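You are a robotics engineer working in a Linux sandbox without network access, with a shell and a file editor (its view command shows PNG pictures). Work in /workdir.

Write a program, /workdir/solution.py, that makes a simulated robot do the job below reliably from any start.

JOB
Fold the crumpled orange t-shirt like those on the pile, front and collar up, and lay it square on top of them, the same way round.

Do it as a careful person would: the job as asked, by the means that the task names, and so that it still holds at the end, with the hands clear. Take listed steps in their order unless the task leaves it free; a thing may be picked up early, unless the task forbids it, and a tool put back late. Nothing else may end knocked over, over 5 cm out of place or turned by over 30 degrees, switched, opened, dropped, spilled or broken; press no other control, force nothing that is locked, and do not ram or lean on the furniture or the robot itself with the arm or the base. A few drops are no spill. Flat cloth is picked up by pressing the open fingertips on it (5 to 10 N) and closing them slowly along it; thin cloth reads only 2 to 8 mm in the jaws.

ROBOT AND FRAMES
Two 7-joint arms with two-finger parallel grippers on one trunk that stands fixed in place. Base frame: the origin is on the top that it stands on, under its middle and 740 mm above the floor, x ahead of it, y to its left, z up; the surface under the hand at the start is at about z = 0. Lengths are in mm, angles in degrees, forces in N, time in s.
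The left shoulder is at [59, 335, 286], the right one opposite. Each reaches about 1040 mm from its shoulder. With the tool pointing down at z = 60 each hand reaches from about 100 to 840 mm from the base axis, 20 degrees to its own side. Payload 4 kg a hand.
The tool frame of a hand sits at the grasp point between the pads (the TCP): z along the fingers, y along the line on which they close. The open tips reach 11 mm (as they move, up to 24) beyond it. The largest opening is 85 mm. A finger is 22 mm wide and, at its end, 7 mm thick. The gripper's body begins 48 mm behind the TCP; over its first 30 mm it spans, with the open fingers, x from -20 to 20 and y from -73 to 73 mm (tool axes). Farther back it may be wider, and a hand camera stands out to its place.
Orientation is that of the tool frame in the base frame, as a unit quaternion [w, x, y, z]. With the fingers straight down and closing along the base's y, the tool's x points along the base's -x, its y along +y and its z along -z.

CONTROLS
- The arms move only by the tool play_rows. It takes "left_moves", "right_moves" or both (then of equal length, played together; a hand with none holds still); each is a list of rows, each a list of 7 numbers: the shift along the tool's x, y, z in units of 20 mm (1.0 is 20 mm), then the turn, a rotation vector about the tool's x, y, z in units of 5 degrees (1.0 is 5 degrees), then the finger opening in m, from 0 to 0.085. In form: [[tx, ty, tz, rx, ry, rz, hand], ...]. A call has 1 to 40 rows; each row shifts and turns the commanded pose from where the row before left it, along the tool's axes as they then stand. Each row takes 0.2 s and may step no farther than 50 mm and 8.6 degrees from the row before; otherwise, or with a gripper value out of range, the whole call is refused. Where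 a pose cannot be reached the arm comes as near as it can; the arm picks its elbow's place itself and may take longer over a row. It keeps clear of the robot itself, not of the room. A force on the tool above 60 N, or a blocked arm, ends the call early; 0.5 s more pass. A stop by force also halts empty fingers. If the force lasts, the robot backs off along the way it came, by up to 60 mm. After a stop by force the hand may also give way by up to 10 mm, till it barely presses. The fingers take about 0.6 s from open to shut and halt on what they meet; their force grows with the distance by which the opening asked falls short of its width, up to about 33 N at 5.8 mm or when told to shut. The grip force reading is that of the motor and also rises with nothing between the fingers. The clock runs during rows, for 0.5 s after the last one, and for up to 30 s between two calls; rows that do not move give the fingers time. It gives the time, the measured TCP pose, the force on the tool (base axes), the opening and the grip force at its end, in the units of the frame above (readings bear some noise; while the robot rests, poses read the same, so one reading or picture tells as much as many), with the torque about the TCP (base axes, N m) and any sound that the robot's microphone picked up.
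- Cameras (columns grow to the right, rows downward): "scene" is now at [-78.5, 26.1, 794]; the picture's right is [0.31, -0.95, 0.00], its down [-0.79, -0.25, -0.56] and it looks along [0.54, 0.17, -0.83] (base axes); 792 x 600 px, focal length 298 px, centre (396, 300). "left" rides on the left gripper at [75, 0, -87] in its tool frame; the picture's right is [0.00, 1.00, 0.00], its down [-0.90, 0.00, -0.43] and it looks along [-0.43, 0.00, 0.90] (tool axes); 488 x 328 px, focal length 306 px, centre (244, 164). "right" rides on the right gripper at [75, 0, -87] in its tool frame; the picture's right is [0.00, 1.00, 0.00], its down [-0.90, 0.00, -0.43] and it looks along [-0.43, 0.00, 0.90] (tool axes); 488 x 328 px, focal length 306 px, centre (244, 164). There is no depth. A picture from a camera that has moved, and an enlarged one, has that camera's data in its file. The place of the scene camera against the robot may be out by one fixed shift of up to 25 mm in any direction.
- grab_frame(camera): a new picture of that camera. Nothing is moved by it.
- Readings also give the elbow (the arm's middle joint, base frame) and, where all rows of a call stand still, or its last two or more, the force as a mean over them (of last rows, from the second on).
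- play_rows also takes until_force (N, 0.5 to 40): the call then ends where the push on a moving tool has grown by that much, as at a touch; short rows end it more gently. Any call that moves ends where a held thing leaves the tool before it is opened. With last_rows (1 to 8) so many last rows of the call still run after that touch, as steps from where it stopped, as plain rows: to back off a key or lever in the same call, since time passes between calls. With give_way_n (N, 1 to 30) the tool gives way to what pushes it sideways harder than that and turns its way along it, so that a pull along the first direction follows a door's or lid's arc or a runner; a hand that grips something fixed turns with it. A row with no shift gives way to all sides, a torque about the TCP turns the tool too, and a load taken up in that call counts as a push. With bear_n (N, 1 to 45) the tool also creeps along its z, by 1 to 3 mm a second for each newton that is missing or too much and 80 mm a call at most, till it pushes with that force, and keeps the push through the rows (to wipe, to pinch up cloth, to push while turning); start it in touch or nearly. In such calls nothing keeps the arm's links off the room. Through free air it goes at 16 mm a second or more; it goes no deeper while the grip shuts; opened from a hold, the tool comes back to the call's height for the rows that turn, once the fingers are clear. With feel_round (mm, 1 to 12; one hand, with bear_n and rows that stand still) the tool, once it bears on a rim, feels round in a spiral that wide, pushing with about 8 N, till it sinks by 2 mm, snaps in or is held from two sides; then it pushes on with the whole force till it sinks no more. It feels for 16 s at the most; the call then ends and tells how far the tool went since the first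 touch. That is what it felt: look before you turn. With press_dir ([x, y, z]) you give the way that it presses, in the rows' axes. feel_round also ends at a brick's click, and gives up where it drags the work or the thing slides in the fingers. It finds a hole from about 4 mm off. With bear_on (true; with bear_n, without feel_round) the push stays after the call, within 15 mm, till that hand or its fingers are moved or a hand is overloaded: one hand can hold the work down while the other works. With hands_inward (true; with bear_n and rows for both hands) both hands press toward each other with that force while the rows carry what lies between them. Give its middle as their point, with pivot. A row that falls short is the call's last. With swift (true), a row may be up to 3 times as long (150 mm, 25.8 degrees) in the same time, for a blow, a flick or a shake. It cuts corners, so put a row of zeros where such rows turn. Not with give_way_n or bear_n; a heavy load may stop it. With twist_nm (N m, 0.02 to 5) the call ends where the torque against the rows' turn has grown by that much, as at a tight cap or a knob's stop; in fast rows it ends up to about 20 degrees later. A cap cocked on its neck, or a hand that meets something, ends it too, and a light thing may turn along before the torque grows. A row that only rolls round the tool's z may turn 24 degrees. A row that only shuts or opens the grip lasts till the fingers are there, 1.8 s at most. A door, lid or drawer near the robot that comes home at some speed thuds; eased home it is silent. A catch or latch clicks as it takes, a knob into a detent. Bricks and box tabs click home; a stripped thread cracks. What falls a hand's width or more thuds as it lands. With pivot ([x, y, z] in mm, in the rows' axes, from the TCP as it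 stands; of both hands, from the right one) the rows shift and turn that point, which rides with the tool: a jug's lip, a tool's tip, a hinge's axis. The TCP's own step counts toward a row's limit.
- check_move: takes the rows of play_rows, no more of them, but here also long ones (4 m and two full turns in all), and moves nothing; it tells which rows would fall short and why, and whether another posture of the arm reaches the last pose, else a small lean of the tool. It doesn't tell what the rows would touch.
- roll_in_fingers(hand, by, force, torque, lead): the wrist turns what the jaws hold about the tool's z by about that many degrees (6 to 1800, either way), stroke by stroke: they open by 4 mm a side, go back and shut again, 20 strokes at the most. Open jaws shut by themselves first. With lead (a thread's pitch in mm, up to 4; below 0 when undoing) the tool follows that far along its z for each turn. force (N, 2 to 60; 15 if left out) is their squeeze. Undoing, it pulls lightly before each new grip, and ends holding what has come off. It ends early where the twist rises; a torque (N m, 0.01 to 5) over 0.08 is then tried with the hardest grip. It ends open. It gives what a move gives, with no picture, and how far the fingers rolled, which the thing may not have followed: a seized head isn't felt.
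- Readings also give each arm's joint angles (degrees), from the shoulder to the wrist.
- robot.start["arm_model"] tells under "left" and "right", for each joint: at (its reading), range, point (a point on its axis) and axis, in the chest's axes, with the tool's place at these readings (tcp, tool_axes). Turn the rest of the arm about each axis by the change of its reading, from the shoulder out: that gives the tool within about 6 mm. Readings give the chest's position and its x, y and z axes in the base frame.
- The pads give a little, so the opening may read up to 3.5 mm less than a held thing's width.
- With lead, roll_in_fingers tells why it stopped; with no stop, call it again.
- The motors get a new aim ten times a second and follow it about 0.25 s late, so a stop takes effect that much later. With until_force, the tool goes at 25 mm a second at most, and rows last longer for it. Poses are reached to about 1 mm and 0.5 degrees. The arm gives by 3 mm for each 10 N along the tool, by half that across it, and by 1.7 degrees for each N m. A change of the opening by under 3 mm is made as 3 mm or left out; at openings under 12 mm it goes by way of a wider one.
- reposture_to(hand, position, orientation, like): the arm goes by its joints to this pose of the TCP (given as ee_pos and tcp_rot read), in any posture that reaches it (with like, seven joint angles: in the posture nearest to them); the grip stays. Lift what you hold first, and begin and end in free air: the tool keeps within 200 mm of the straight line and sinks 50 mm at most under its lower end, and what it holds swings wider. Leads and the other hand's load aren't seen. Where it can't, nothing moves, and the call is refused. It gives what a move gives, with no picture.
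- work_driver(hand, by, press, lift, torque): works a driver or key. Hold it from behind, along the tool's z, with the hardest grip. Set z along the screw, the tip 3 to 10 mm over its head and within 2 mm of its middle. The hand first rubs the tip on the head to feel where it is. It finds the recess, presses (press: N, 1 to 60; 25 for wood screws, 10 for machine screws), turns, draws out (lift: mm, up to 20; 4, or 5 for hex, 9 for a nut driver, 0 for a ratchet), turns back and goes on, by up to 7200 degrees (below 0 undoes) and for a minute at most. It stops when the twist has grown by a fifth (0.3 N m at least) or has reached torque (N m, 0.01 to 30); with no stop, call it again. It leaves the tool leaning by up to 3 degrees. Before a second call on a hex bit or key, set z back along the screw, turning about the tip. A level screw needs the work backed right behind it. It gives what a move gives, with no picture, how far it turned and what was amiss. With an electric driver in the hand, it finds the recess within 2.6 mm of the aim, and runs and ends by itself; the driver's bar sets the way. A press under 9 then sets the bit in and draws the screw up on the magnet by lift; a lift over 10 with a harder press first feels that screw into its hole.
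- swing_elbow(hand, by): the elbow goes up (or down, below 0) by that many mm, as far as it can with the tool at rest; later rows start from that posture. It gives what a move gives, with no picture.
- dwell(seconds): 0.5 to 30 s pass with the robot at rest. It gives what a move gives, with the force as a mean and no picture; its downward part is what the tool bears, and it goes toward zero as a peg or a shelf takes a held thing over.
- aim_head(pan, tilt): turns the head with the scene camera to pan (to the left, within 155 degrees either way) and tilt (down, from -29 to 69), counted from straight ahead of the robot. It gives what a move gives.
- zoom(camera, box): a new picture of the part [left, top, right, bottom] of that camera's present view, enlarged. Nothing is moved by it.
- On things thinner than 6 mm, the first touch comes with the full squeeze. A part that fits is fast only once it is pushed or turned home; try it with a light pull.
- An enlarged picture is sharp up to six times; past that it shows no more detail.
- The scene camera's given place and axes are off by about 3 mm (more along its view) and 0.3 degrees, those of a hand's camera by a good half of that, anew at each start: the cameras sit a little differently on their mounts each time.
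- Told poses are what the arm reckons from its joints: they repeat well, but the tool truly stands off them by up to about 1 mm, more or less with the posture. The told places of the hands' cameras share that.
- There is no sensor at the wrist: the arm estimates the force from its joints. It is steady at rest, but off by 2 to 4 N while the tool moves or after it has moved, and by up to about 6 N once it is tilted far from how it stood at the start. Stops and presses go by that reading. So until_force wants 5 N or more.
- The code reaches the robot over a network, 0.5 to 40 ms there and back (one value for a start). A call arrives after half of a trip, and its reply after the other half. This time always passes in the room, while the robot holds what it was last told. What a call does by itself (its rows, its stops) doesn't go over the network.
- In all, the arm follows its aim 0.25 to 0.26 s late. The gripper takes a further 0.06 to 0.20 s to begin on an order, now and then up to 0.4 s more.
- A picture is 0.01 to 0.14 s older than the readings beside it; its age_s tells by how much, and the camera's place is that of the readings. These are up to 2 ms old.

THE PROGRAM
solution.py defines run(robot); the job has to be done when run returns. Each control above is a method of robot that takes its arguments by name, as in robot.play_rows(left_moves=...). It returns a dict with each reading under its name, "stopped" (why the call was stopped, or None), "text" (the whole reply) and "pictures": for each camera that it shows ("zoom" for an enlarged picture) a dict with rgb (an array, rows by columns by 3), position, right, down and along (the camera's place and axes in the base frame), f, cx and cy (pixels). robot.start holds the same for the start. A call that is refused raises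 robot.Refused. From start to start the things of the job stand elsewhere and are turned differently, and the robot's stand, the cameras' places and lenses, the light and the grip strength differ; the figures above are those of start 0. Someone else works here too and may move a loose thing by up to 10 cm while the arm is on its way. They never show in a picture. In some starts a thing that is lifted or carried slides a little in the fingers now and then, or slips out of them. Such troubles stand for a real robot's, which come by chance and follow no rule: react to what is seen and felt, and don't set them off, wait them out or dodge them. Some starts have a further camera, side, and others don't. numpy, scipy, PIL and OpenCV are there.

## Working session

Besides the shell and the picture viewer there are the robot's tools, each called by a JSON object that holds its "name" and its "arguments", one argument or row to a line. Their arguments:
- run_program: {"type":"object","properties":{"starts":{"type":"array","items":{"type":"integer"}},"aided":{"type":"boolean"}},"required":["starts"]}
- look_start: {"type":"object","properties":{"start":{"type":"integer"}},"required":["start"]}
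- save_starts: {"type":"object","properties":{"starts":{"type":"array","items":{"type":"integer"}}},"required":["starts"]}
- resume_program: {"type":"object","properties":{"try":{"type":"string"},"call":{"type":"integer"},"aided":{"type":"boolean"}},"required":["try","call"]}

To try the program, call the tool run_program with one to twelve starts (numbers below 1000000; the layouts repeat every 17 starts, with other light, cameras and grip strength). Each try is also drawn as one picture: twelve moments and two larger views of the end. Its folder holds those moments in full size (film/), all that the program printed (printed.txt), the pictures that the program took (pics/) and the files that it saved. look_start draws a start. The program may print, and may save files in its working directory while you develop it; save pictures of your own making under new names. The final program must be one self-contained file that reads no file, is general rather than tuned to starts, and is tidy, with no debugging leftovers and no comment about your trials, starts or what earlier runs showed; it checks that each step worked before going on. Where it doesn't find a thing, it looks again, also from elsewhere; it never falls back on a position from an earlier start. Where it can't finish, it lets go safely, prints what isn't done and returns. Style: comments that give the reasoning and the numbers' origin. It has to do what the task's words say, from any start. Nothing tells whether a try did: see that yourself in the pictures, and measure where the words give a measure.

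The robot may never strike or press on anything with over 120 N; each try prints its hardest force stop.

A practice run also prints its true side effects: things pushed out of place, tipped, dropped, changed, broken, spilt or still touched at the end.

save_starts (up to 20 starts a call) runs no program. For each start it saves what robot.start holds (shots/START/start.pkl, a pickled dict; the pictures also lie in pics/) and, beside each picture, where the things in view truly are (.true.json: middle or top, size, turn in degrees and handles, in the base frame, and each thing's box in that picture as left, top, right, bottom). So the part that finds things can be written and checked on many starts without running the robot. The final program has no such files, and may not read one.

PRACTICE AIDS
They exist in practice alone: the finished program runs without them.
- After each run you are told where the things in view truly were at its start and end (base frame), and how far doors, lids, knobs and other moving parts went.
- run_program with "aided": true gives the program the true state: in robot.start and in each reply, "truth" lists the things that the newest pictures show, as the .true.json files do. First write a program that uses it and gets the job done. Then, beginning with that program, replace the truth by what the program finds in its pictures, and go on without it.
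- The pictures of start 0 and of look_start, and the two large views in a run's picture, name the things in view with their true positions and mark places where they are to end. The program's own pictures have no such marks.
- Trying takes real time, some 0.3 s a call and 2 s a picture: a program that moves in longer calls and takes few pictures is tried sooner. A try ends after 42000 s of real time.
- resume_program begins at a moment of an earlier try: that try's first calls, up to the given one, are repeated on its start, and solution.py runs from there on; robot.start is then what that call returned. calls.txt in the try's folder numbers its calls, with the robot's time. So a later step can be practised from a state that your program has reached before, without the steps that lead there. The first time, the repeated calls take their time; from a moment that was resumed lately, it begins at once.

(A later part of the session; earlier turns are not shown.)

```bash
cd /workdir/dev; cat src/f_*.py src/g_*.py
```

```text
# ----------------------------------------------------------------- strokes
# The shirt's right half, lying flat: x from its middle, y from its hem.  These
# are the measures of the small t-shirt, taken from pictures of it laid out.
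HEM, ARMPIT, SLEEVE, SEAM, NECK, NAPE = 160, (161, 252), (205, 360), (130, 392), (50, 428), (0, 413)

# A stroke gives each hand that takes part a list of poses in some frame, as a
# rule a grip and then the way along which the cloth is led.
SPARE = 11         # the outer finger comes down this far outside the cloth's edge
THIN, THICK = 39, 51   # openings for a few layers and for the whole folded shirt


def grip(edge, inward, opening=THIN, lean=2):
    """The pose of a pinch on an edge: its inner finger stays, its outer one sweeps the edge in.

    On a stack the fingers lean, so that the outer one is on the table while the
    inner one is on top of the cloth.
    """
    along = unit(inward)
    return pose(np.asarray(edge) + along * (opening - SPARE), max(2.5, .45 * lean), inward + 90, along * lean, opening)


def inward_of(grips):
    """A grip's direction into the cloth and its lean; it always leans that way a little."""
    along = unit(grips[..., 3] - 90)
    lean = dot(grips[..., 4:6], along)
    return along * np.sign(lean)[..., None], abs(lean)


def over(grips):
    """Where the open hand waits above a grip."""
    poses = grips.copy()
    poses[..., :3] += at(-inward_of(grips)[0] * grips[..., 6:] / 2, CLEAR)
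    return poses


def way(points, inward=90, tilt=(0, 0)):
    return [pose(p[:2], p[2], inward + 90, tilt) for p in points]


def arc(start, end, height, inward, count):
    """Half an ellipse from one point over to another."""
    angles = np.linspace(0, np.pi, count + 1)[1:, None]
    start, end = np.asarray(start, float), np.asarray(end, float)
    return way(start + (end - start) * (1 - np.cos(angles)) / 2 + np.sin(angles) * [0, 0, height], inward)


def pair(side):
    """Each hand with the sign of its x, given that of the left one."""
    return ('left', side), ('right', -side)


def drag(hand):
    """Hang the shirt from one point and draw it down along -y: its lowest point trails."""
    return {hand: way([(0, 440, 496), (0, 220, 255), (0, 0, 12)])}


def spread(side, span):
    """Hang it from two tips and draw it down along -y, so that it falls open behind the hands."""
    return {h: way([(s * span / 2, 400, 400), (s * span / 2, 200, 200), (s * span / 2, 0, 11)], 90 + 90 * s)
            for h, s in pair(side)}


def take_hem(side, half=HEM, edges=(0, 0)):
    """Grips on the hem's corners; `edges` tells where its edge lies at either hand."""
    return {h: [grip((s * (half - 10), y), 90)] for (h, s), y in zip(pair(side), edges)}


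def lay_by_hem(side):
    """The collar touches first; the hands travel the shirt's length, or a pleat would be left across it."""
    return {h: way([(s * (HEM - 12), y, z) for y, z in ((447, 426), (242, 216), (47, 24), (22, 9))]) for h, s in pair(side)}


def take_side(side, sleeve_hand, sleeve=(SLEEVE[0], SLEEVE[1] - 14), hem=(HEM, 14)):
    return {h: [grip((side * x, y), 90 + 90 * side)] for h, (x, y) in ((sleeve_hand, sleeve), (OTHER[sleeve_hand], hem))}


def fold_side(grips, side, half_width, count=2):
    """Fold one side in by its sleeve and its hem corner; the bend takes up 25 mm of cloth."""
    stroke = {}
    for hand, (first,) in grips.items():
        end = side * (2 * half_width + 25) - first[0]
        stroke[hand] = [first, *arc(first[:3], (end, first[1], 11), .45 * abs(end - first[0]), 90 + 90 * side, count)]
    return stroke


def tow(side, half_span, distance):
    """Draw the strip nearer by its hem."""
    grips = {h: grip((s * half_span, 0), 90, lean=4) for h, s in pair(side)}
    return {h: [g, *way([(g[0], g[1] - distance, 9)])] for h, g in grips.items()}


def fold_in_half(side, half_span, edges=(412, 412), count=2):
    """Take the strip by its shoulders and bring them over to the hem."""
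    stroke = {}
    for (hand, s), edge in zip(pair(side), edges):
        first = grip((s * half_span, edge), -90, lean=6)
        x = s * (half_span + 3)                    # a little wider keeps the collar edge taut
        stroke[hand] = [first, *arc((x, first[1], 16), (x, 38, 26), 150, -90, count)]
    return stroke


def take_packet(side, half_span, size):
    """Take the folded shirt (frame at its middle, y to the collar) by its collar end and let it hang."""
    return {h: [grip((s * half_span, size / 2), -90, THICK, 9),
                *way([(s * half_span, size / 2 - 60, 76), (s * half_span, size / 2 - 150, size + 20)], -90)]
            for h, s in pair(side)}


def lay_packet(side, half_span, size, top):
    """Set its fold down, then swing its collar end down round it: nothing slides on what lies below."""
    hang = size - (THICK - SPARE)
    steps = ((0, hang + 60), (0, hang + 12), (25, hang - 3), (.5 * hang, .79 * hang), (.87 * hang, .42 * hang), (hang + 10, 24))
    return {h: way([(s * half_span, y - size / 2 - 12, top + z) for y, z in steps], -90, (0, -15)) for h, s in pair(side)}


def put(frame, stroke):
    """A stroke in a frame, or in each of many frames."""
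    return {h: placed(np.asarray(frame)[..., None, :], np.array(poses)) for h, poses in stroke.items()}


def joined(first, second):
    """One stroke after another.  Two hands turn with the line between them, so that the cloth is not wrung."""
    stroke = {}
    for hand in first:
        old = np.array(first[hand])
        new = np.array(np.broadcast_to(second[hand], old.shape[:-2] + second[hand].shape[-2:]))
        if len(first) == 2:
            turn = bearing(second['left'] - second['right']) - bearing(np.subtract(first['left'], first['right']))[..., -1:]
        else:
            turn = heading(hand, new) - heading(hand, old)[..., -1:]
        new[..., 3] = old[..., -1:, 3] + turn
        stroke[hand] = np.concatenate([old, new], -2)
    return stroke


def moved(frames, x, y, turn=0):
    return np.concatenate([to_world(frames, np.array([x, y], float)), frames[..., 2:] + turn], -1)


def sideways(frames, end):
    """The shirt's own frame after it was spread by one side, with its hem toward this end of the x axis."""
    return moved(frames, end * 180, HEM - 28, end * 90)


def rate(room, stroke, keep=7):
    """Strain of a stroke with the best tilts and each camera on its better side; and the stroke so done.

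    For many frames at once, only the strains are given.
    """
    fits = {}
    for hand, poses in stroke.items():
        both = np.stack([poses, poses + [0, 0, 0, 180, 0, 0, 0]], -3)
        grips = int(poses[..., 0, 6].max() > 0)
        # Rather than roll the wrist near its stop, a hand twists the tuft that it holds.
        roll = np.unwrap(wrap(both[..., 3] - heading(hand, both)), period=360)
        twist = np.clip(np.clip(roll, -135, 135) - roll, -50, 50) * (np.arange(roll.shape[-1]) >= grips)
        both[..., 3] += twist
        if len(stroke) == 2:
            # A camera that stands out toward a near hand needs both hands to lean apart.
            across = (stroke[OTHER[hand]] - poses)[..., None, :, :2]
            facing = (dot(unit(both[..., 3]), across) > .7 * length(across)) & (length(across) < 220)
            both[..., 4:6] += 10 * facing[..., None] * unit(both[..., 3])
        first = both[..., :grips, :]
        parts = [eased(hand, first, room.walls, keep, over(first)), eased(hand, both[..., grips:, :], room.walls, keep)]
        options, balls, strain = (np.concatenate(p, axis) for p, axis in zip(zip(*parts), (-3, -4, -2)))
        near = excess(look_up(room.to_things, both[..., :2]), 85, 40) + excess(look_up(room.to_edge, both[..., :2]), 45, 10)
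        extra = excess(abs(roll + twist), 160, 185) + (twist / 45) ** 2 + near * (both[..., 2] < 40)
        options[..., grips:, :, :] = both[..., grips:, None, :]      # along the way, the tilts are chosen when it is played
        fits[hand] = options, balls, strain + extra[..., None]
    hands = [h for h in HANDS if h in stroke]
    # The axes are: frames, first camera's side, second one's, poses, first tilt, second tilt.
    total = fits[hands[0]][2][..., :, None, :, :, None]
    if len(hands) == 2:
        total = total + fits['right'][2][..., None, :, :, None, :] + crowding(
            fits['left'][1][..., :, None, :, :, None, :, :], fits['right'][1][..., None, :, :, None, :, :, :])
    each = total.min((-1, -2))
    whole = (each.max(-1) + each.mean(-1)) / 2
    if whole.ndim > 2:
        return whole.min((-1, -2)), None
    sides = np.unravel_index(whole.argmin(), whole.shape)
    tilts = np.array([np.unravel_index(t.argmin(), t.shape) for t in total[sides]]).T
    return whole.min(), {h: fits[h][0][side, np.arange(len(tilt)), tilt] for h, side, tilt in zip(hands, sides, tilts)}


def least(room, *strokes, keep=1):
    return np.min([rate(room, stroke, keep)[0] for stroke in strokes], 0)


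def patch(half_widths):
    """Points that cover a shape given as (y, half width) pairs."""
    rows, widths = np.array(half_widths, float).T
    rows_at = np.unique(np.r_[rows, np.arange(rows[0], rows[-1], 60)])
    return np.array([(share * np.interp(y, rows, widths), y) for y in rows_at for share in np.linspace(-1, 1, 7)])


def best_frame(room, cloth, costs):
    """The frame on the table in which the cloth has room and the strokes strain the arms least."""
    def ranked(frames, keep):
        total = room.cramp(to_world(frames[:, None], cloth))
        for cost, count in zip([None, *costs], np.geomspace(keep, keep / 10, len(costs) + 1)):
            total = total + (cost(frames) if cost else 0)
            order = np.argsort(total)[:int(count)]
            frames, total = frames[order], total[order]
        return frames, total

    spots = grid(np.arange(0, 900, 35), np.arange(-800, 800, 35))
    spots = spots[(look_up(room.to_edge, spots) > 0)
                  & (np.max([length(spots - SHOULDER[h][:2]) for h in HANDS], 0) < 1000)]
    frames = np.array([(*spot, turn) for spot in spots for turn in range(0, 360, 10)], float)
    frames, total = ranked(frames[room.cramp(to_world(frames[:, None], cloth)) < 2 * LIMIT], 4000)
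    if not len(frames):
        raise Trouble('there is no room on the table')
    frames, total = ranked((frames[:4, None] + grid((-14, 0, 14), (-14, 0, 14), (-4, 0, 4))).reshape(-1, 3), 1000)
    return frames[0], total[0]


DRAGGED = patch(((-25, 40), (250, 125), (480, 100)))
SPREAD = patch(((-30, 240), (200, 230), (365, 170)))
FLAT = patch(((0, HEM), (250, HEM + 10), (360, SLEEVE[0]), (NECK[1], 60)))
STRIP = patch(((0, 92), (NECK[1], 92)))
TOWS = (0, 70, 140, 210)


class Layout:
    """Where on the table each step is done."""

    def __init__(self, room, pile):
        self.room, self.pile = room, pile
        _, self.shift, self.side = min(((*self.pile_place(pile, side), side) for side in (-1, 1)), key=lambda found: found[0])
        # Folding in half turns the collar end round, so the hands' sides swap between the two frames.
        self.flat = best_frame(room, FLAT, [
            lambda f: least(room, put(f, lay_by_hem(-self.side))),
            lambda f: self.side_fold(f, 1),
            lambda f: self.side_fold(f, -1),
            self.last_steps])[0]
        self.drags = {h: best_frame(room, DRAGGED, [
            lambda f: least(room, put(f, drag(h))),
            lambda f: least(room, put(f, {h: [grip((0, -20), 90)], OTHER[h]: [grip((0, 470), -90)]})),
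            lambda f: least(room, put(f, {OTHER[h]: [grip((0, 280), -90)]}))])[0] for h in HANDS}
        self.spread, _, self.spread_side = min(((*best_frame(room, SPREAD, [
            lambda f: least(room, put(f, spread(side, 440))),
            lambda f: least(room, put(moved(f, 0, 340, 180), take_hem(-side))),
            lambda f: least(room, *[put(sideways(f, end), take_hem(s)) for end in (1, -1) for s in (1, -1)]),
            *[lambda f, h=h, s=s: least(room, put(f, {h: [grip((s * 90, 330), -90 - s * 35)],
                                                      OTHER[h]: [grip((-s * 220, 0), 90 - s * 55)]}))
              for h, s in pair(side)]]), side) for side in (-1, 1)), key=lambda found: found[1])
        self.planned_cramp = self.cramp()

    def cramp(self):
        places = (self.flat, FLAT), (self.spread, SPREAD), *[(frame, DRAGGED) for frame in self.drags.values()]
        return sum(self.room.cramp(to_world(frame, shape)) for frame, shape in places)

    def outdated(self):
        """Whether something has come to stand in the way since."""
        return self.cramp() > self.planned_cramp + LIMIT

    def onto_pile(self, side, frame):
        return put(frame, lay_packet(side, self.pile.size[0] / 2 - 24, self.pile.size[1] - 6, self.pile.top))

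    def pile_place(self, pile, side):
        """The least strain of laying the shirt on the pile, and how far the pile must slide along its axes for that."""
        shifts = np.array([(0, 0)] + [unit(a) * d for a in (0, 90, 180, 270) for d in range(40, 321, 40)])
        frames = np.array([moved(pile.frame, *shift) for shift in shifts])
        cost = 6 * (length(shifts) > 0) + length(shifts) / 80 + least(self.room, self.onto_pile(side, frames), keep=4)
        cost += excess(look_up(self.room.to_edge, to_world(frames[:, None], pile.local())).min(-1), 20, -5)
        return cost.min(), shifts[cost.argmin()]

    def side_fold(self, frames, side):
        return least(self.room, *[put(frames, fold_side(take_side(side, h), side, self.pile.size[0] / 2)) for h in HANDS])

    def finishing(self, frames, distance):
        """Strain of the last steps if the strip is first towed this far."""
        half, size = self.pile.size[0] / 2, self.pile.size[1] - 6
        towed = moved(frames, 0, -distance)
        carry = joined(put(moved(towed, 0, size / 2, 180), take_packet(self.side, half - 24, size)),
                       self.onto_pile(self.side, moved(self.pile.frame, *self.shift)))
        carry = {h: poses[..., [0, 2, 3, -1], :] for h, poses in carry.items()}
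        cost = least(self.room, put(towed, fold_in_half(-self.side, half - 16)), keep=4) + least(self.room, carry, keep=4)
        if distance:
            cost = cost + 2 + least(self.room, put(frames, tow(-self.side, half - 20, distance)), keep=4)
        return cost + self.room.cramp(to_world(towed[..., None, :], STRIP))

    def last_steps(self, frames):
        return np.min([self.finishing(frames, distance) for distance in TOWS], 0)

    def handy(self, frame):
        """Whether a flat shirt can be folded where it lies about as well as in the planned place."""
        frames = np.array([frame, self.flat])
        here, planned = self.side_fold(frames, 1) + self.side_fold(frames, -1) + self.last_steps(frames)
        return here < planned + LIMIT / 2


# ------------------------------------------------------------------- shirt
HALF_OUTLINE = np.array([(0, 0), (HEM, 0), ARMPIT, SLEEVE, SEAM, NECK, NAPE], float)
BODY = border(np.r_[HALF_OUTLINE, HALF_OUTLINE[-2:0:-1] * (-1, 1)], 12)
BODY = BODY[(BODY[:, 1] < ARMPIT[1] - 25) | (abs(BODY[:, 0]) < 100)]     # the sleeves lie differently each time
DISC = np.array([spot for spot in grid(*[range(-48, 49, 6)] * 2) if length(spot) < 50])


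class Shirt:
    """The orange shirt as seen from above.  Where views overlap, the earlier one counts."""

    def __init__(self, views, room, height):
        self.views = views
        cloth = seen = np.zeros(PLAN_SIZE[::-1], bool)
        for view in views:
            cloth, seen = np.where(seen, cloth, view.plan(view.orange, height) > .5), seen | view.seen(height)
        cloth &= seen & (room.to_edge > -100)
        found = outlines(~opened(~cloth, 6), 3000)
        self.found = bool(found)
        if not found:
            return
        self.trace(found[0])
        inside = filled(found[0])
        self.whole = look_up(distance_to(~seen), self.outline).min() > 6
        self.to_print = distance_to(~cloth & inside)
        self.print = cells_to_mm(np.argwhere(opened(inside & seen & ~cloth, 8))[:, ::-1])
        self.shows_print = len(self.print) * CELL ** 2 > 700

    def trace(self, line):
        """Note the outline, anticlockwise and with a point every 2 mm, and its corners and notches."""
        self.depth = distance_to(~filled(line)) - distance_to(filled(line))       # negative outside the cloth
        line = line[::-1] if cv2.contourArea(line.astype(np.float32), True) < 0 else line
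        line = ndimage.gaussian_filter1d(line, 1.5, axis=0, mode='wrap')
        along = np.cumsum(length(line - np.roll(line, 1, 0)))
        line = self.outline = np.stack([np.interp(np.arange(0, along[-1], CELL), along, c, period=along[-1]) for c in line.T], 1)
        bend = wrap(bearing(np.roll(line, -18, 0) - line) - bearing(line - np.roll(line, 18, 0)))
        self.corners, self.notches = (np.flatnonzero((b > 45) & (b == ndimage.maximum_filter1d(b, 41, mode='wrap')))
                                      for b in (bend, -bend))

    def inward(self, point):
        """The bearing into the cloth from a point of its outline."""
        return bearing(DISC[look_up(self.depth, point + DISC) > 0].mean(0))

    def farthest(self, point):
        return self.outline[np.argmax(length(self.outline - point))]

    def neighbours(self, frame):
        """Two tips to hold next, after a lay by two others that ended on the x axis of this frame.

        The shirt falls open when it hangs from two neighbours among its sleeves and hem corners.
        """
        line, count = self.outline, len(self.outline)
        x, y = to_local(frame, line).T
        ends = {way: line[np.argmax(-way * x - y)] for way in (1, -1)}      # reached along the outline either way
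        free = self.corners[y[self.corners] > 90]
        # A free sleeve has a corner within 110 mm of its armpit's notch; on the hem's side there is none so near.
        cuffs = [(way * (corner - notch) % count * CELL, notch, way)
                 for notch in self.notches[y[self.notches] > 70] for corner in free for way in (1, -1)]
        if not cuffs or min(cuffs)[0] > 110:
            lowest = line[max(free, key=y.__getitem__, default=np.argmax(y))]
            return lowest, min(ends.values(), key=lambda end: abs(length(end - lowest) - 2 * HEM))
        _, notch, way = min(cuffs)
        along = way * (free - notch) % count * CELL
        cuff = line[free[np.argmax(along * (along < 170))]]                 # the cuff's upper corner
        # The end that was held beyond its shoulder is the other sleeve if it is far off, or else the neck.
        if length(ends[way] - cuff) > 320:
            return cuff, ends[way]
        return cuff, next((tip for tip in line[free[np.argsort(-along)]] if length(tip - cuff) > 220), ends[-way])

    def edge(self, frame, axis, sign, where):
        """How far the cloth reaches along an axis of a frame, in a finger's width round `where` on the other axis."""
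        local = to_local(frame, self.outline)
        off = abs(local[:, 1 - axis] - where)
        return np.max(sign * local[off < off.min() + 5, axis])

    def side_grips(self, frame, side, sleeve_hand):
        """Grips on one side of the flat shirt: on the sleeve's tip and on the hem's corner."""
        x, y = to_local(frame, self.outline).T
        sleeve = y[np.argmax(side * x + y / 2)] - 14
        return take_side(side, sleeve_hand, *[(self.edge(frame, 0, side, y), y) for y in (sleeve, 14)])

    def hem(self):
        """The hem's frame and half width if it lies open: a straight edge of its length between square corners."""
        line, count, corners = self.outline, len(self.outline), self.corners
        best = None, 1
        for a, b in ((a, b) for a in corners for b in corners if 1.55 * HEM < length(line[b] - line[a]) < 2.15 * HEM):
            frame = np.array([*(line[a] + line[b]) / 2, bearing(line[b] - line[a])])
            local = to_local(frame, np.roll(line, -a, 0))
            end = (b - a) % count
            sides = local[-np.arange(20, 70)] - local[0], local[(end + np.arange(20, 70)) % count] - local[end]
            misfit = max(abs(local[:end, 1]).max() / 30, abs(wrap(bearing(np.concatenate(sides)) - 90)).max() / 30)
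            if misfit < best[1]:
                best = (frame, local[end, 0]), misfit
        return best[0]

    def fit(self, points, frame):
        """The frame near the given one in which these points lie best on the outline, and their misfit.

        The misfit leaves out the worst twentieth of them: a turned-up corner does not count.
        """
        for step in (16, 8, 4, 2, 1):
            frames = frame + grid(*[range(-2, 3)] * 3) * (step, step, step / 4)
            frame = frames[np.minimum(abs(look_up(self.depth, to_world(frames[:, None], points))), 25).mean(-1).argmin()]
        return frame, np.percentile(abs(look_up(self.depth, to_world(frame, points))), 95)

    def squared(self, near):
        """Frame and size of the rectangle that the shirt fills, and by how much its outline strays from that.

        Each side lies where the outline runs along it for the most part.
        """
        frame = rectangle(self.outline, near)[0]
        for _ in range(3):
            local = to_local(frame, self.outline)
            sides = np.r_[local.T, -local.T] / np.tile(np.ptp(local, axis=0), 2)[:, None]
            sides = [local[(sides.argmax(0) == i) & (abs(sides[1 - i % 2]) < .4)] for i in range(4)]
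            if min(map(len, sides)) < 10:
                return frame, np.ptp(local, axis=0), np.inf
            reach = np.array([np.median(side[:, i % 2]) for i, side in enumerate(sides)])
            slant = np.mean([np.polyfit(side[:, 1], side[:, 0], 1)[0] for side in sides[::2]])
            frame = moved(frame, *(reach[:2] + reach[2:]) / 2, -np.degrees(slant))
        size = reach[:2] - reach[2:]
        return frame, size, abs((abs(to_local(frame, self.outline)) - size / 2).max(1)).max()
```

```bash
cd /workdir/dev; cat src/h_*.py
```

```text
# ------------------------------------------------------------------ skills

def astride(grip, opening):
    """The pose in which a grip's inner finger stands in its place while the hand is open so far."""
    inward, lean = inward_of(grip)
    slope = np.sin(np.radians(lean))
    corner = 9 * abs(np.sin(np.radians(dot(grip[4:6], unit(grip[3])))))     # a tipped finger stands on its corner
    # The outer finger, 7 mm thick, is aimed 1.5 mm into the table; the arm's give makes 5 N of that.
    return changed(grip, -inward * opening / 2, corner + max(grip[2], (opening + 7) * slope - 1.5) - opening / 2 * slope, opening)


def spanned(poses, span):
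    """Poses of both hands, moved apart or together to this distance."""
    line = poses['left'][..., :2] - poses['right'][..., :2]
    shift = line * (span / length(line) - 1)[..., None] / 2
    return {h: poses[h] + np.concatenate([sign * shift, 0 * poses[h][..., 2:]], -1) for h, sign in pair(1)}


def bridge(start, end, bulge):
    """A way from some poses to others for hands that hold the shirt: up first, and never farther apart."""
    share = np.array([0, .15, .3, .5, .7, .85, 1])

    def between(a, b):
        return np.linspace(a, b, 21)[np.rint(20 * share).astype(int)]

    ways = {h: between(start[h], end[h]) for h in start}
    middle = np.mean([way[:, :2] for way in ways.values()], 0)
    middle += unit(bearing(middle)) * bulge * np.sin(np.pi * share)[:, None]
    half = 0
    if len(ways) == 2:
        lines = np.array([poses['left'][:2] - poses['right'][:2] for poses in (start, end)])
        half = unit(90 + between(*wrap(bearing(lines) - 90))) * between(*length(lines))[:, None] / 2
    for hand, way in ways.items():
        way[:, :2] = middle + half * dict(pair(1))[hand]
        way[:, 2] = np.interp(share, (0, .5), (max(start[hand][2], CLEAR), end[hand][2]))
        way[:, 3] = heading(hand, way) + between(*[wrap(p[hand][3] - heading(hand, p[hand])) for p in (start, end)])
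        way[:, 6] = 0
    return {h: list(way) for h, way in ways.items()}


class Hands:
    """Looking, pinching, leading the cloth and letting it go."""

    def __init__(self, robot):
        self.robot, self.arms, self.room, self.holding = robot, Arms(robot), None, []

    def view(self, hand):
        return View(self.robot.grab_frame(camera=hand)['pictures'][hand], hand, self.arms.pose)

    def sweep(self):
        """Views of the whole table, from poses near the robot and high above what stands there."""
        arms, views = self.arms, []
        arms.move({h: [changed(p, around(h, heading(h, p), 330) - p[:2], z=330)] for h, p in arms.pose.items()})
        for hand in HANDS:
            arms.straighten(hand, lookout(hand, np.clip(heading(hand, arms.pose[hand]), -25, 25), 370, 440, 25))
        for place in [(a, 420, 510, 35) for a in (-50, 0, 45)] + [(a, 290, 450, 4) for a in (45, 0, -60)]:
            arms.travel({h: lookout(h, *place) for h in HANDS})
            views += [self.view(h) for h in HANDS]
        return views

    def effort(self, hand, poses):
        """The price of going to poses: about 0.05 a row."""
        now = self.arms.pose[hand]
        roll = wrap(poses[:, 3] - heading(hand, poses)) - wrap(now[3] - heading(hand, now))
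        return length(poses[:, :3] - now[:3]) / 900 + abs(roll) / 160

    def look_at(self, points):
        """Bring one camera over the points and the other to where it sees the rest; the hands in that order."""
        options = {}
        for hand in HANDS:
            poses = vantages(hand, points[:, :2].mean(0))
            balls, strain = strain_of(hand, poses, self.room.walls)
            poses, balls, strain = (part[strain < LIMIT / 2] for part in (poses, balls, strain))
            eye, rays, shown = sights(hand, poses, points)
            # Near and steep is best: then the unknown height of the cloth matters least.
            blur = (length(rays) / 500 + 4 * (length(rays[..., :2]) / rays[..., 2]) ** 2).mean(1)
            options[hand] = poses, balls, eye, rays, shown, strain + self.effort(hand, poses), blur
        scores = {h: cost + blur + 30 * (~shown).mean(1) for h, (*_, shown, cost, blur) in options.items()}
        first = min(HANDS, key=lambda h: scores[h].min() if len(scores[h]) else np.inf)
        second = OTHER[first]
        goal, goal_balls, goal_eye, goal_rays, seen = (part[scores[first].argmin()] for part in options[first][:5])
        poses, balls, eye, rays, shown, cost, blur = options[second]
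        shown = shown & ~blocked(eye, rays, *covering(first, goal))
        seen = seen & ~blocked(goal_eye, goal_rays, *covering(second, poses))
        score = cost + blur / 8 + 2 * crowding(balls, goal_balls) + (20 * ~seen + 20 * ~(seen | shown) + ~shown).mean(1)
        self.arms.travel({first: goal, second: poses[score.argmin()]})
        return first, second

    def find_shirt(self, points, height=4):
        """Look at the shirt where it is expected; if it isn't all there, look where it goes on, or everywhere."""
        views = []
        for _ in range(3):
            for hand in self.look_at(at(points, height)):
                views.append(self.view(hand))
                shirt = Shirt(views, self.room, height)
                if shirt.found and shirt.whole:
                    self.room.note(views[:1])
                    return shirt
            if not shirt.found:
                shirt = Shirt(self.sweep(), self.room, height)
                if not shirt.found:
                    raise Trouble('the orange shirt is nowhere in view')
            middle = shirt.outline.mean(0)
            points = middle + 1.25 * (shirt.outline[::20] - middle)
        return shirt

    def park(self, hand, others):
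        """A pose for an idle hand, out of the way of the other one and of the cloth that hangs from that."""
        angle, radius, z = grid(range(-105, 106, 15), (270, 350, 430), (250, 350, 450)).T
        now = self.arms.pose[hand]
        poses = np.c_[around(hand, angle, radius), z, angle + np.clip(wrap(now[3] - heading(hand, now)), -90, 90),
                      unit(angle) * (z[:, None] - 250) / 8, np.full(len(z), OPEN)]
        balls, strain = strain_of(hand, poses, self.room.walls)
        near = crowding(balls[:, None], posture(OTHER[hand], others)[0] * 1.) + excess(length(poses[:, None, :2] - others[:, :2]), 350, 120)
        return poses[np.argmin(strain + near.max(1) + self.effort(hand, poses))]

    def easiest(self, strokes, limit=2 * LIMIT):
        """The number of the stroke that strains the arms least, and that stroke with its tilts; None if none will do."""
        ratings = [rate(self.room, stroke) for stroke in strokes]
        choice = int(np.argmin([strain for strain, _ in ratings]))
        return (choice, ratings[choice][1]) if ratings[choice][0] < limit else None

    def approach(self, stroke, goals):
        """Bring hands to where a stroke begins, and an idle one out of its way."""
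        for hand, poses in stroke.items():
            if OTHER[hand] not in stroke:
                along = np.concatenate([np.linspace(a, b, 5) for a, b in zip([goals[hand], *poses], poses)])
                goals[OTHER[hand]] = self.park(OTHER[hand], along)
        self.arms.travel(goals)

    def feel(self, hand):
        """Lower a hand till it touches; the height of its fingertips there."""
        now = self.arms.pose[hand]
        if not self.arms.play({hand: [changed(now, z=z) for z in np.arange(now[2] - 5, -12, -5)]}, until_force=6):
            raise Trouble('a hand met nothing on its way down')
        return self.arms.pose[hand][2]

    def height_at(self, point):
        """The height of what stands at a point, by touch."""
        found = self.easiest([{h: pose(point, 40, camera, opening=20)[None]} for h in HANDS for camera in range(0, 180, 30)])
        if not found:
            raise Trouble('no hand reaches the pile')
        (hand, (probe,)), = found[1].items()
        self.approach(found[1], {hand: changed(probe, z=CLEAR)})
        height = self.feel(hand) - 9 * np.sin(np.radians(length(probe[4:6])))
        self.arms.move({hand: [changed(self.arms.pose[hand], z=height + CLEAR)]})
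        return height

    def aim(self, hand, grip, shirt):
        """Check from close by that the shirt lies as it was seen, and set the grip on its edge anew."""
        view, (inward, lean) = self.view(hand), inward_of(grip)
        spots = grip[:2] + 1.8 * DISC
        depth = np.where(look_up(shirt.to_print, spots) > 30, look_up(shirt.depth, spots), 0)
        if all(np.mean(shown & (abs(depth) > 22) & ((cloth > .5) != (depth > 0))) > .05
               for cloth, shown in (view.sample(view.orange, at(spots, height)) for height in (8, 25, 45))):
            raise Trouble('the shirt is not where it was seen')
        edge = grip[:2] - inward * (grip[6] - SPARE)
        spots = edge + turned(grid(range(-16, 17), (-7, 0, 7)), bearing(inward))
        cloth, shown = (part.reshape(-1, 3) for part in view.sample(view.orange, at(spots, 1 + lean)))
        first = np.argmax((cloth > .5).any(1))
        return changed(grip, inward * (first - 16)) if first and shown.all() else grip

    def pinch(self, shirt, stroke, heap):
        """Take hold at a stroke's grips: on edges of the cloth, or on a heap of unknown height."""
        grips = {h: poses[0] for h, poses in stroke.items()}
        self.approach(stroke, {h: over(grip) for h, grip in grips.items()})
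        if heap:
            for hand in grips:
                self.feel(hand)
            rows = {h: [changed(self.arms.pose[h], opening=o) for o in np.linspace(grip[6], 0, 8)] for h, grip in grips.items()}
        else:
            grips = {h: self.aim(h, grip, shirt) for h, grip in grips.items()}
            rows = {h: [astride(grip, o) for o in np.linspace(grip[6], 0, 7)] for h, grip in grips.items()}
            self.arms.play({h: [changed(r[0], z=r[0][2] + up) for up in (62, 26, 7, 0)] for h, r in rows.items()})
        self.holding = list(grips)
        if all(inward_of(grip)[1] < 3 for grip in grips.values()):
            self.arms.play(rows, bear_n=7)
        else:
            self.arms.play({h: r[1:] for h, r in rows.items()})
        if min(self.arms.reading[h + '_finger_force'] for h in grips) < 25:
            self.arms.play({h: [changed(self.arms.pose[h], opening=0)] for h in grips})
        self.check_hold()

    def check_hold(self):
        if not all(self.arms.holds(h) for h in self.holding):
            raise Trouble('a hand holds no cloth')

    def carry(self, goals):
        """Bring the cloth to poses of the hands that hold it."""
        start, plans = {h: self.arms.pose[h] for h in goals}, []
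        for bulge in (0, 70, -70, 140):
            plans.append(self.arms.plan(bridge(start, goals, bulge), 42))
            if plans[-1][1] < LIMIT / 2:
                break
        tracks, strain = min(plans, key=lambda plan: plan[1])
        if strain > 2 * LIMIT:
            raise Trouble('no free way for the shirt')
        self.arms.play(tracks)
        self.check_hold()

    def span(self):
        return length(self.arms.pose['left'][:2] - self.arms.pose['right'][:2])

    def stretch(self, span):
        """Draw the hands apart to this span, or till the cloth between them is taut; the span to go on with."""
        if span - self.span() < 8:
            return span
        goals = spanned(self.arms.pose, span)
        count = int((span - self.span()) / 9) + 1
        taut = self.arms.play({h: np.linspace(self.arms.pose[h], goals[h], count + 1)[1:] for h in HANDS}, until_force=5)
        self.check_hold()
        return self.span() - 8 * taut

    def release(self, directions, opening, wipe):
        """Open with the trailing finger standing still, wipe on so far, and rise.

        Wiping smooths the tuft out and leaves nothing on the fingers, but it draws a loose flap along.
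        """
        now, far = self.arms.pose, opening / 2 + wipe
        rows = [(opening / 4, 0), *[(d, 0) for d in np.linspace(opening / 2, far, 4)], (far, 35), (far, 70)]
        self.arms.play({h: [changed(now[h], d * along, now[h][2] + up, np.clip(2 * d, 16, opening)) for d, up in rows]
                        for h, along in directions.items()})
        self.holding = []

    def lead(self, stroke, step, hang=None, span=None, opening=16, wipe=27):
        """Lead the cloth along a stroke in rows of `step` mm, and let it go.

        It is carried to the pose numbered `hang`, and there stretched to `span` at the most.
        """
        rest = {h: poses[hang or 1:] for h, poses in stroke.items()}
        if hang:
            if hang > 1:
                self.arms.move({h: list(poses[1:hang]) for h, poses in stroke.items()}, step)
            if span:
                rest = spanned(rest, min(span, self.span()))
            self.carry({h: poses[0] for h, poses in rest.items()})
            if span:
                rest = spanned(rest, self.stretch(span))
            rest = {h: poses[1:] for h, poses in rest.items()}
        self.arms.move({h: list(poses) for h, poses in rest.items()}, step)
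        self.check_hold()
        self.release({h: unit(bearing(poses[-1] - poses[-2])) for h, poses in stroke.items()}, opening, wipe)

    def let_go(self):
        """After trouble: set down what is still held, open, and lift the hands clear."""
        arms = self.arms
        held = [h for h in self.holding if arms.holds(h)]
        self.holding = []
        steps = [lambda: arms.move({h: [changed(arms.pose[h], z=min(arms.pose[h][2], CLEAR))] for h in held})] if held else []
        steps += [lambda: arms.play({h: [changed(p, opening=max(p[6], THIN))] for h, p in arms.pose.items()}),
                  lambda: arms.move({h: [changed(p, z=max(p[2], 1.5 * CLEAR))] for h, p in arms.pose.items()})]
        for step in steps:
            try:
                step()
            except Trouble as trouble:
                print('while letting go:', trouble)

    def push(self, pile, shift):
        """Slide the pile by the sides of the open fingers, set against its lowest shirt."""
        along, options = unit(bearing(shift)), []
        # The fingers are 22 mm wide.  They lean back, so that the gripper stays clear of the upper shirts.
        contact = -along * (abs(along) @ pile.size / 2 + 12)
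        spots = to_world(pile.frame, np.array([contact - 22 * along, contact + shift]))
        ahead = pile.frame[2] + bearing(shift)
        for hand, flip, lean, sideways in ((h, f, l, s) for h in HANDS for f in (0, 180) for l in (12, 24, 36) for s in (0, 8, -8)):
            poses = np.array([pose(spot, 10 + abs(sideways) * .8, ahead + flip, turned((lean, sideways), ahead), OPEN) for spot in spots])
            strain = strain_of(hand, np.linspace(*poses, 5), self.room.walls)[1].max()
            options.append((strain + abs(lean - 24) / 12 + abs(sideways) / 4, hand, poses))
        strain, hand, poses = min(options, key=lambda option: option[0])
        if strain > 2 * LIMIT:
            raise Trouble('the pile cannot be pushed from there')
        self.approach({hand: poses}, {hand: changed(poses[0], z=poses[0, 2] + CLEAR)})
        back = changed(poses[1], -22 * unit(ahead))
        for goal, step in ((poses[0], 30), (poses[1], 12), (back, 20), (changed(back, z=CLEAR), 45)):
            now = self.arms.pose[hand]
            self.arms.play({hand: paced({hand: np.array([now, [*goal[:3], *now[3:]]])}, step)[hand][1:]})
```

```bash
cd /workdir/dev; cat src/i_*.py
```

```text
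# --------------------------------------------------------------------- job
STEPS = 60         # a shirt takes about ten steps; the rest leaves room to start over several times


class Job:
    """Looks at the shirt, does the step that its state calls for, and looks again."""

    def __init__(self, robot):
        self.hands, self.chance = Hands(robot), np.random.default_rng(0)
        self.room = self.pile = self.layout = None
        self.expected = None            # points that the shirt should now cover
        self.done = ['drop']            # the strokes since it was last a heap
        self.frame = None               # the frame in which the last one ended
        self.misses = 0                 # steps in a row that went wrong
        self.displaced = np.zeros(2)    # how far the hands have slid the pile from its place

    def survey(self):
        views = self.hands.sweep()
        self.room = self.hands.room = Room(views)
        self.hands.arms.walls = self.room.walls
        shirt, outline = Shirt(views, self.room, 20), self.room.pile_outline()
        if not shirt.found or outline is None:
            raise Trouble('the shirt or the pile was not found')
        self.expected = shirt.outline[::20]
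        top = self.hands.height_at(rectangle(outline, 0)[0][:2])
        if top < 10:
            raise Trouble('the pile is not where it was seen')
        self.pile = self.find_pile(outline, top)
        self.layout = Layout(self.room, self.pile)

    def find_pile(self, outline, top):
        """Measure the pile near an outline; look wider if it is not all there."""
        for scale in (1.3, 2.2, 3):
            middle = outline.mean(0)
            view = self.hands.view(self.hands.look_at(at(middle + scale * (border(outline, 60) - middle), top))[0])
            pile = self.room.measure_pile(view, outline, top)
            if pile:
                self.room.note([view])
                return pile
        raise Trouble('the pile was not found')

    def do(self, name, shirt, options, shape, limit=2 * LIMIT, **how):
        """Do the easiest of some strokes, each given with the frame in which it leaves that shape; False if none will do."""
        found = self.hands.easiest([stroke for stroke, _ in options], limit)
        if not found:
            return False
        stroke, frame = found[1], options[found[0]][1]
        self.expected = shirt.outline[::20]
        self.hands.pinch(shirt, stroke, name == 'heap')
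        # Should the cloth slip from here on, it lies anyhow between the two places.
        self.expected = np.r_[self.expected, to_world(frame, shape)]
        self.done = ['drop'] if name == 'heap' else self.done + ['drop']
        self.hands.lead(stroke, **how)
        self.done[-1], self.frame, self.expected = name, frame, to_world(frame, shape)
        return True

    # Unfolding.  Whatever point a shirt hangs from, its lowest point is a sleeve or a hem corner.  Hung from that,
    # the lowest is the one diagonally opposite.  Held by these two, it shows a third; held by two neighbours,
    # it falls open.

    def drag(self, name, shirt, grips):
        options = [(joined({h: [g]}, put(frame, drag(h))), frame) for g in grips for h, frame in self.layout.drags.items()]
        return self.do(name, shirt, options, DRAGGED, step=42, hang=1)

    def drag_heap(self, shirt):
        spots = grid(*[range(-250, 251, 25)] * 2) + shirt.outline.mean(0)
        spots = self.chance.permutation(spots[look_up(shirt.depth, spots) > min(30, shirt.depth.max() / 3)])[:12]
        heights = 12 + self.pile.top * look_up(filled(self.pile.outline()), spots)
        return self.drag('heap', shirt, [pose(spot, z, a + 90, 2 * unit(a), 60) for spot, z in zip(spots, heights) for a in (0, 90)])

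    def drag_tip(self, shirt):
        if self.done[-1] != 'heap':
            return False
        tip = shirt.farthest(self.frame[:2])
        return self.drag('tip', shirt, [grip(tip, shirt.inward(tip) + turn) for turn in (0, -25, 25)])

    def spread(self, shirt):
        if self.done[-1] == 'tip':
            trailing = shirt.farthest(self.frame[:2])
            tips, span = (trailing, shirt.farthest(trailing)), 380      # slack, so that the free tips hang out
        elif self.done[-1] in ('spread', 'hem', 'turn') and self.done.count('spread') < 6:
            tips, span = shirt.neighbours(self.frame), 470              # from cuff to cuff
        else:
            return False
        frame = self.layout.spread
        lay = put(frame, spread(self.layout.spread_side, span))
        options = [(joined({h: [grip(tip, shirt.inward(tip) + turn)] for h, tip, turn in zip(hands, tips, turns)}, lay), frame)
                   for hands in (HANDS, HANDS[::-1]) for turns in grid(*[(0, -25, 25)] * 2)]
        return self.do('spread', shirt, options, SPREAD, step=32, hang=1, span=span)

    # Laying it flat and face down.  Which face a lay by the hem leaves up depends on which corner the left hand
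    # takes.  If the arms would have to cross for that, the shirt is first turned by spreading it from one side.

    def hem_stroke(self, frame, side, *edges):
        return joined(put(frame, take_hem(side, *edges)), put(self.layout.flat, lay_by_hem(-self.layout.side)))

    def lay_by_hem(self, shirt, frame, half, side, limit):
        edges = [-shirt.edge(frame, 1, -1, s * (half - 10)) for _, s in pair(side)]
        return self.do('hem', shirt, [(self.hem_stroke(frame, side, half, edges), self.layout.flat)], FLAT, limit,
                       step=30, hang=1, span=2 * HEM - 24)

    def turn(self, shirt, frame, sides, corner):
        """Spread it from one of these sides, so that the left hand can then take the hem's corner on side `corner`."""
        options, place, side = [], self.layout.spread, self.layout.spread_side
        for held, (sleeve_hand, s) in ((held, sleeve) for held in sides for sleeve in pair(side)):
            stroke = joined(put(frame, shirt.side_grips(frame, held, sleeve_hand)), put(place, spread(side, 335)))
            # The side that is held ends on side s of the shirt's new frame.
            then = self.hem_stroke(sideways(place, -s), corner * held * s)
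            options.append((rate(self.room, stroke)[0] + rate(self.room, then)[0], stroke))
        strain, stroke = min(options, key=lambda option: option[0])
        return strain < 2 * LIMIT and self.do('turn', shirt, [(stroke, place)], SPREAD, step=32, hang=1, span=335)

    def flatten(self, shirt):
        """If the hem lies open, bring the shirt nearer to lying flat and face down; once it does, begin to fold."""
        hem = shirt.hem()
        if not hem or len(self.done) > 18:
            return False
        frame, misfit = shirt.fit(BODY, hem[0])
        laid = self.done[-1] == 'hem'
        if laid and misfit > 30:                   # it was not held by its true corners
            return False
        corner = self.layout.side if shirt.shows_print else -self.layout.side
        # A sleeve that is tucked under would show on the front.  It falls out when the shirt hangs from the other one.
        out = [s for s in (1, -1) if max(s * to_local(frame, shirt.outline)[:, 0]) > HEM + 12]
        tucked = len(out) < 2 and self.done.count('turn') < 3
        if misfit < 14 and not shirt.shows_print and not tucked and self.layout.handy(frame):
            if self.fold_side(shirt, frame, 1, self.pile.size[0] / 2):
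                return True
        if not (laid and tucked) and self.lay_by_hem(shirt, *hem, corner, LIMIT if self.done[-1] == 'turn' else LIMIT / 2):
            return True
        if misfit < 30 and any(self.turn(shirt, frame, sides, corner) for sides in (out or (1, -1), (1, -1))):
            return True
        return any(self.lay_by_hem(shirt, *hem, side, limit) for limit in (LIMIT, 2 * LIMIT) for side in (corner, -corner))

    # Folding and stacking.

    def fold_side(self, shirt, frame, side, half_width):
        options = [(put(frame, fold_side(shirt.side_grips(frame, side, h), side, half_width, 8)), frame) for h in HANDS]
        return self.do('side', shirt, options, FLAT, step=25, opening=32, wipe=6)

    def halve(self, shirt, frame, size):
        """Fold the strip in half, after drawing it nearer if that makes the rest easier."""
        side, half_span, frame = -self.layout.side, size[0] / 2 - 16, moved(frame, 0, -size[1] / 2)
        distance = min(TOWS, key=lambda d: self.layout.finishing(frame, d))
        if distance and self.done[-2:] != ['tow'] * 2:
            return self.do('tow', shirt, [(put(frame, tow(side, half_span, distance)), moved(frame, 0, -distance))], STRIP, step=25)
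        edges = [shirt.edge(frame, 1, 1, s * half_span) for _, s in pair(side)]
        return self.do('half', shirt, [(put(frame, fold_in_half(side, half_span, edges, 10)), frame)], STRIP, step=32)

    def slide_pile(self, shift):
        before = self.pile
        self.hands.push(before, shift)
        self.pile = Pile(moved(before.frame, *shift), before.size, before.top)
        try:
            self.pile = self.find_pile(self.pile.outline(), before.top)
        finally:
            self.displaced += self.pile.frame[:2] - before.frame[:2]

    def stack(self, shirt, frame, size):
        side, half_span = self.layout.side, size[0] / 2 - 22
        self.pile = self.find_pile(self.pile.outline(), self.pile.top)
        shift = self.layout.pile_place(self.pile, side)[1]
        if shift.any():
            self.slide_pile(shift)
        stroke = joined(put(frame, take_packet(side, half_span, size[1])),
                        put(self.pile.frame, lay_packet(side, half_span, size[1], self.pile.top)))
        return self.do('stack', shirt, [(stroke, self.pile.frame)], self.pile.local(60),
                       step=22, hang=3, span=2 * half_span + 4, opening=45, wipe=0)

    def fold(self, shirt):
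        """Do the next fold if the shirt lies as the last one should have left it."""
        if self.done[-1] not in ('side', 'tow', 'half'):
            return False
        width, long = self.pile.size
        frame, size, stray = shirt.squared(self.frame[2])
        if stray < 20 and abs(size[0] - width) < 20:
            if self.done[-1] == 'half':
                return shirt.shows_print and abs(size[1] - long) < 22 and self.stack(shirt, moved(frame, 0, 0, 180), size)
            return abs(size[1] - NECK[1]) < 24 and self.halve(shirt, frame, size)
        frame, misfit = shirt.fit(BODY[BODY[:, 0] < 60], self.frame)
        off = np.array([shirt.edge(frame, 0, 1, y) for y in range(30, 370, 30)]) - width / 2
        # The second fold makes up half of the first one's error: both the width and the collar's place count.
        return misfit < 16 and abs(off).max() < 18 and self.fold_side(shirt, frame, -1, width / 2 - np.median(off) / 2)

    def neat(self, shirt):
        """Whether the shirt lies square on the pile, print up and the right way round."""
        pile = self.pile
        frame, size, stray = shirt.squared(pile.frame[2])
        corners = to_local(pile.frame, to_world(frame, box(size[0] / 2, -size[1] / 2, size[1] / 2)))
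        beside = self.room.foreign(shirt.views[:1], pile.top)[0] & (shirt.depth > -60)
        return (shirt.shows_print and to_local(frame, shirt.print)[:, 1].mean() < 0 and stray < 15 and not beside.any()
                and abs(size - pile.size).max() < 24 and abs(corners - pile.local()).max() < 24)

    def step(self):
        """One look and one stroke; tells whether the shirt lies neatly on the pile."""
        if not self.layout:
            self.survey()
        stacked = self.done[-1] == 'stack'
        shirt = self.hands.find_shirt(self.expected, 4 + stacked * (self.pile.top + 4))
        if stacked and self.neat(shirt):
            return True
        if self.layout.outdated():
            with suppress(Trouble):                # the shirt may hide part of it
                self.pile = self.find_pile(self.pile.outline(), self.pile.top)
            self.layout = Layout(self.room, self.pile)
        actions = self.fold, self.flatten, self.spread, self.drag_tip, self.drag_heap
        if not any(action(shirt) for action in actions[-1 if self.misses > 2 else 0:]):
            raise Trouble('the shirt lies out of reach')
        return False

    def restore_pile(self, stacked):
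        """Slide the pile back to its place.  With the shirt on top, that shows how far it went."""
        def middle():
            shirt = self.hands.find_shirt(to_world(self.pile.frame, self.pile.local(60)), self.pile.top + 8)
            return shirt.squared(self.pile.frame[2])[0]

        for _ in range(3):
            if length(self.displaced) < 25:
                return True
            back = turned(-self.displaced, -self.pile.frame[2])
            back *= abs(back) == abs(back).max()
            try:
                if not stacked:
                    self.slide_pile(back)
                    continue
                before = middle()
                self.hands.push(self.pile, back)
                self.pile.frame = moved(self.pile.frame, *back)
                went = middle() - before
                self.pile.frame = moved(self.pile.frame, *-back) + went
                self.displaced += went[:2]
            except Trouble as trouble:
                print('While sliding the pile back:', trouble)
                self.hands.let_go()
        return length(self.displaced) < 25


def run(robot):
    job, stacked = Job(robot), False
    for _ in range(STEPS):
        try:
            stacked, job.misses = job.step(), 0
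        except Trouble as trouble:
            print('Trying again:', trouble)
            job.misses += 1
            job.hands.let_go()
        if stacked or job.misses > 8:
            break
    if not job.restore_pile(stacked):
        print('Not done: the pile is not back in its place.')
    if not stacked:
        print('Not done: the shirt does not lie folded and square on the pile.')
```

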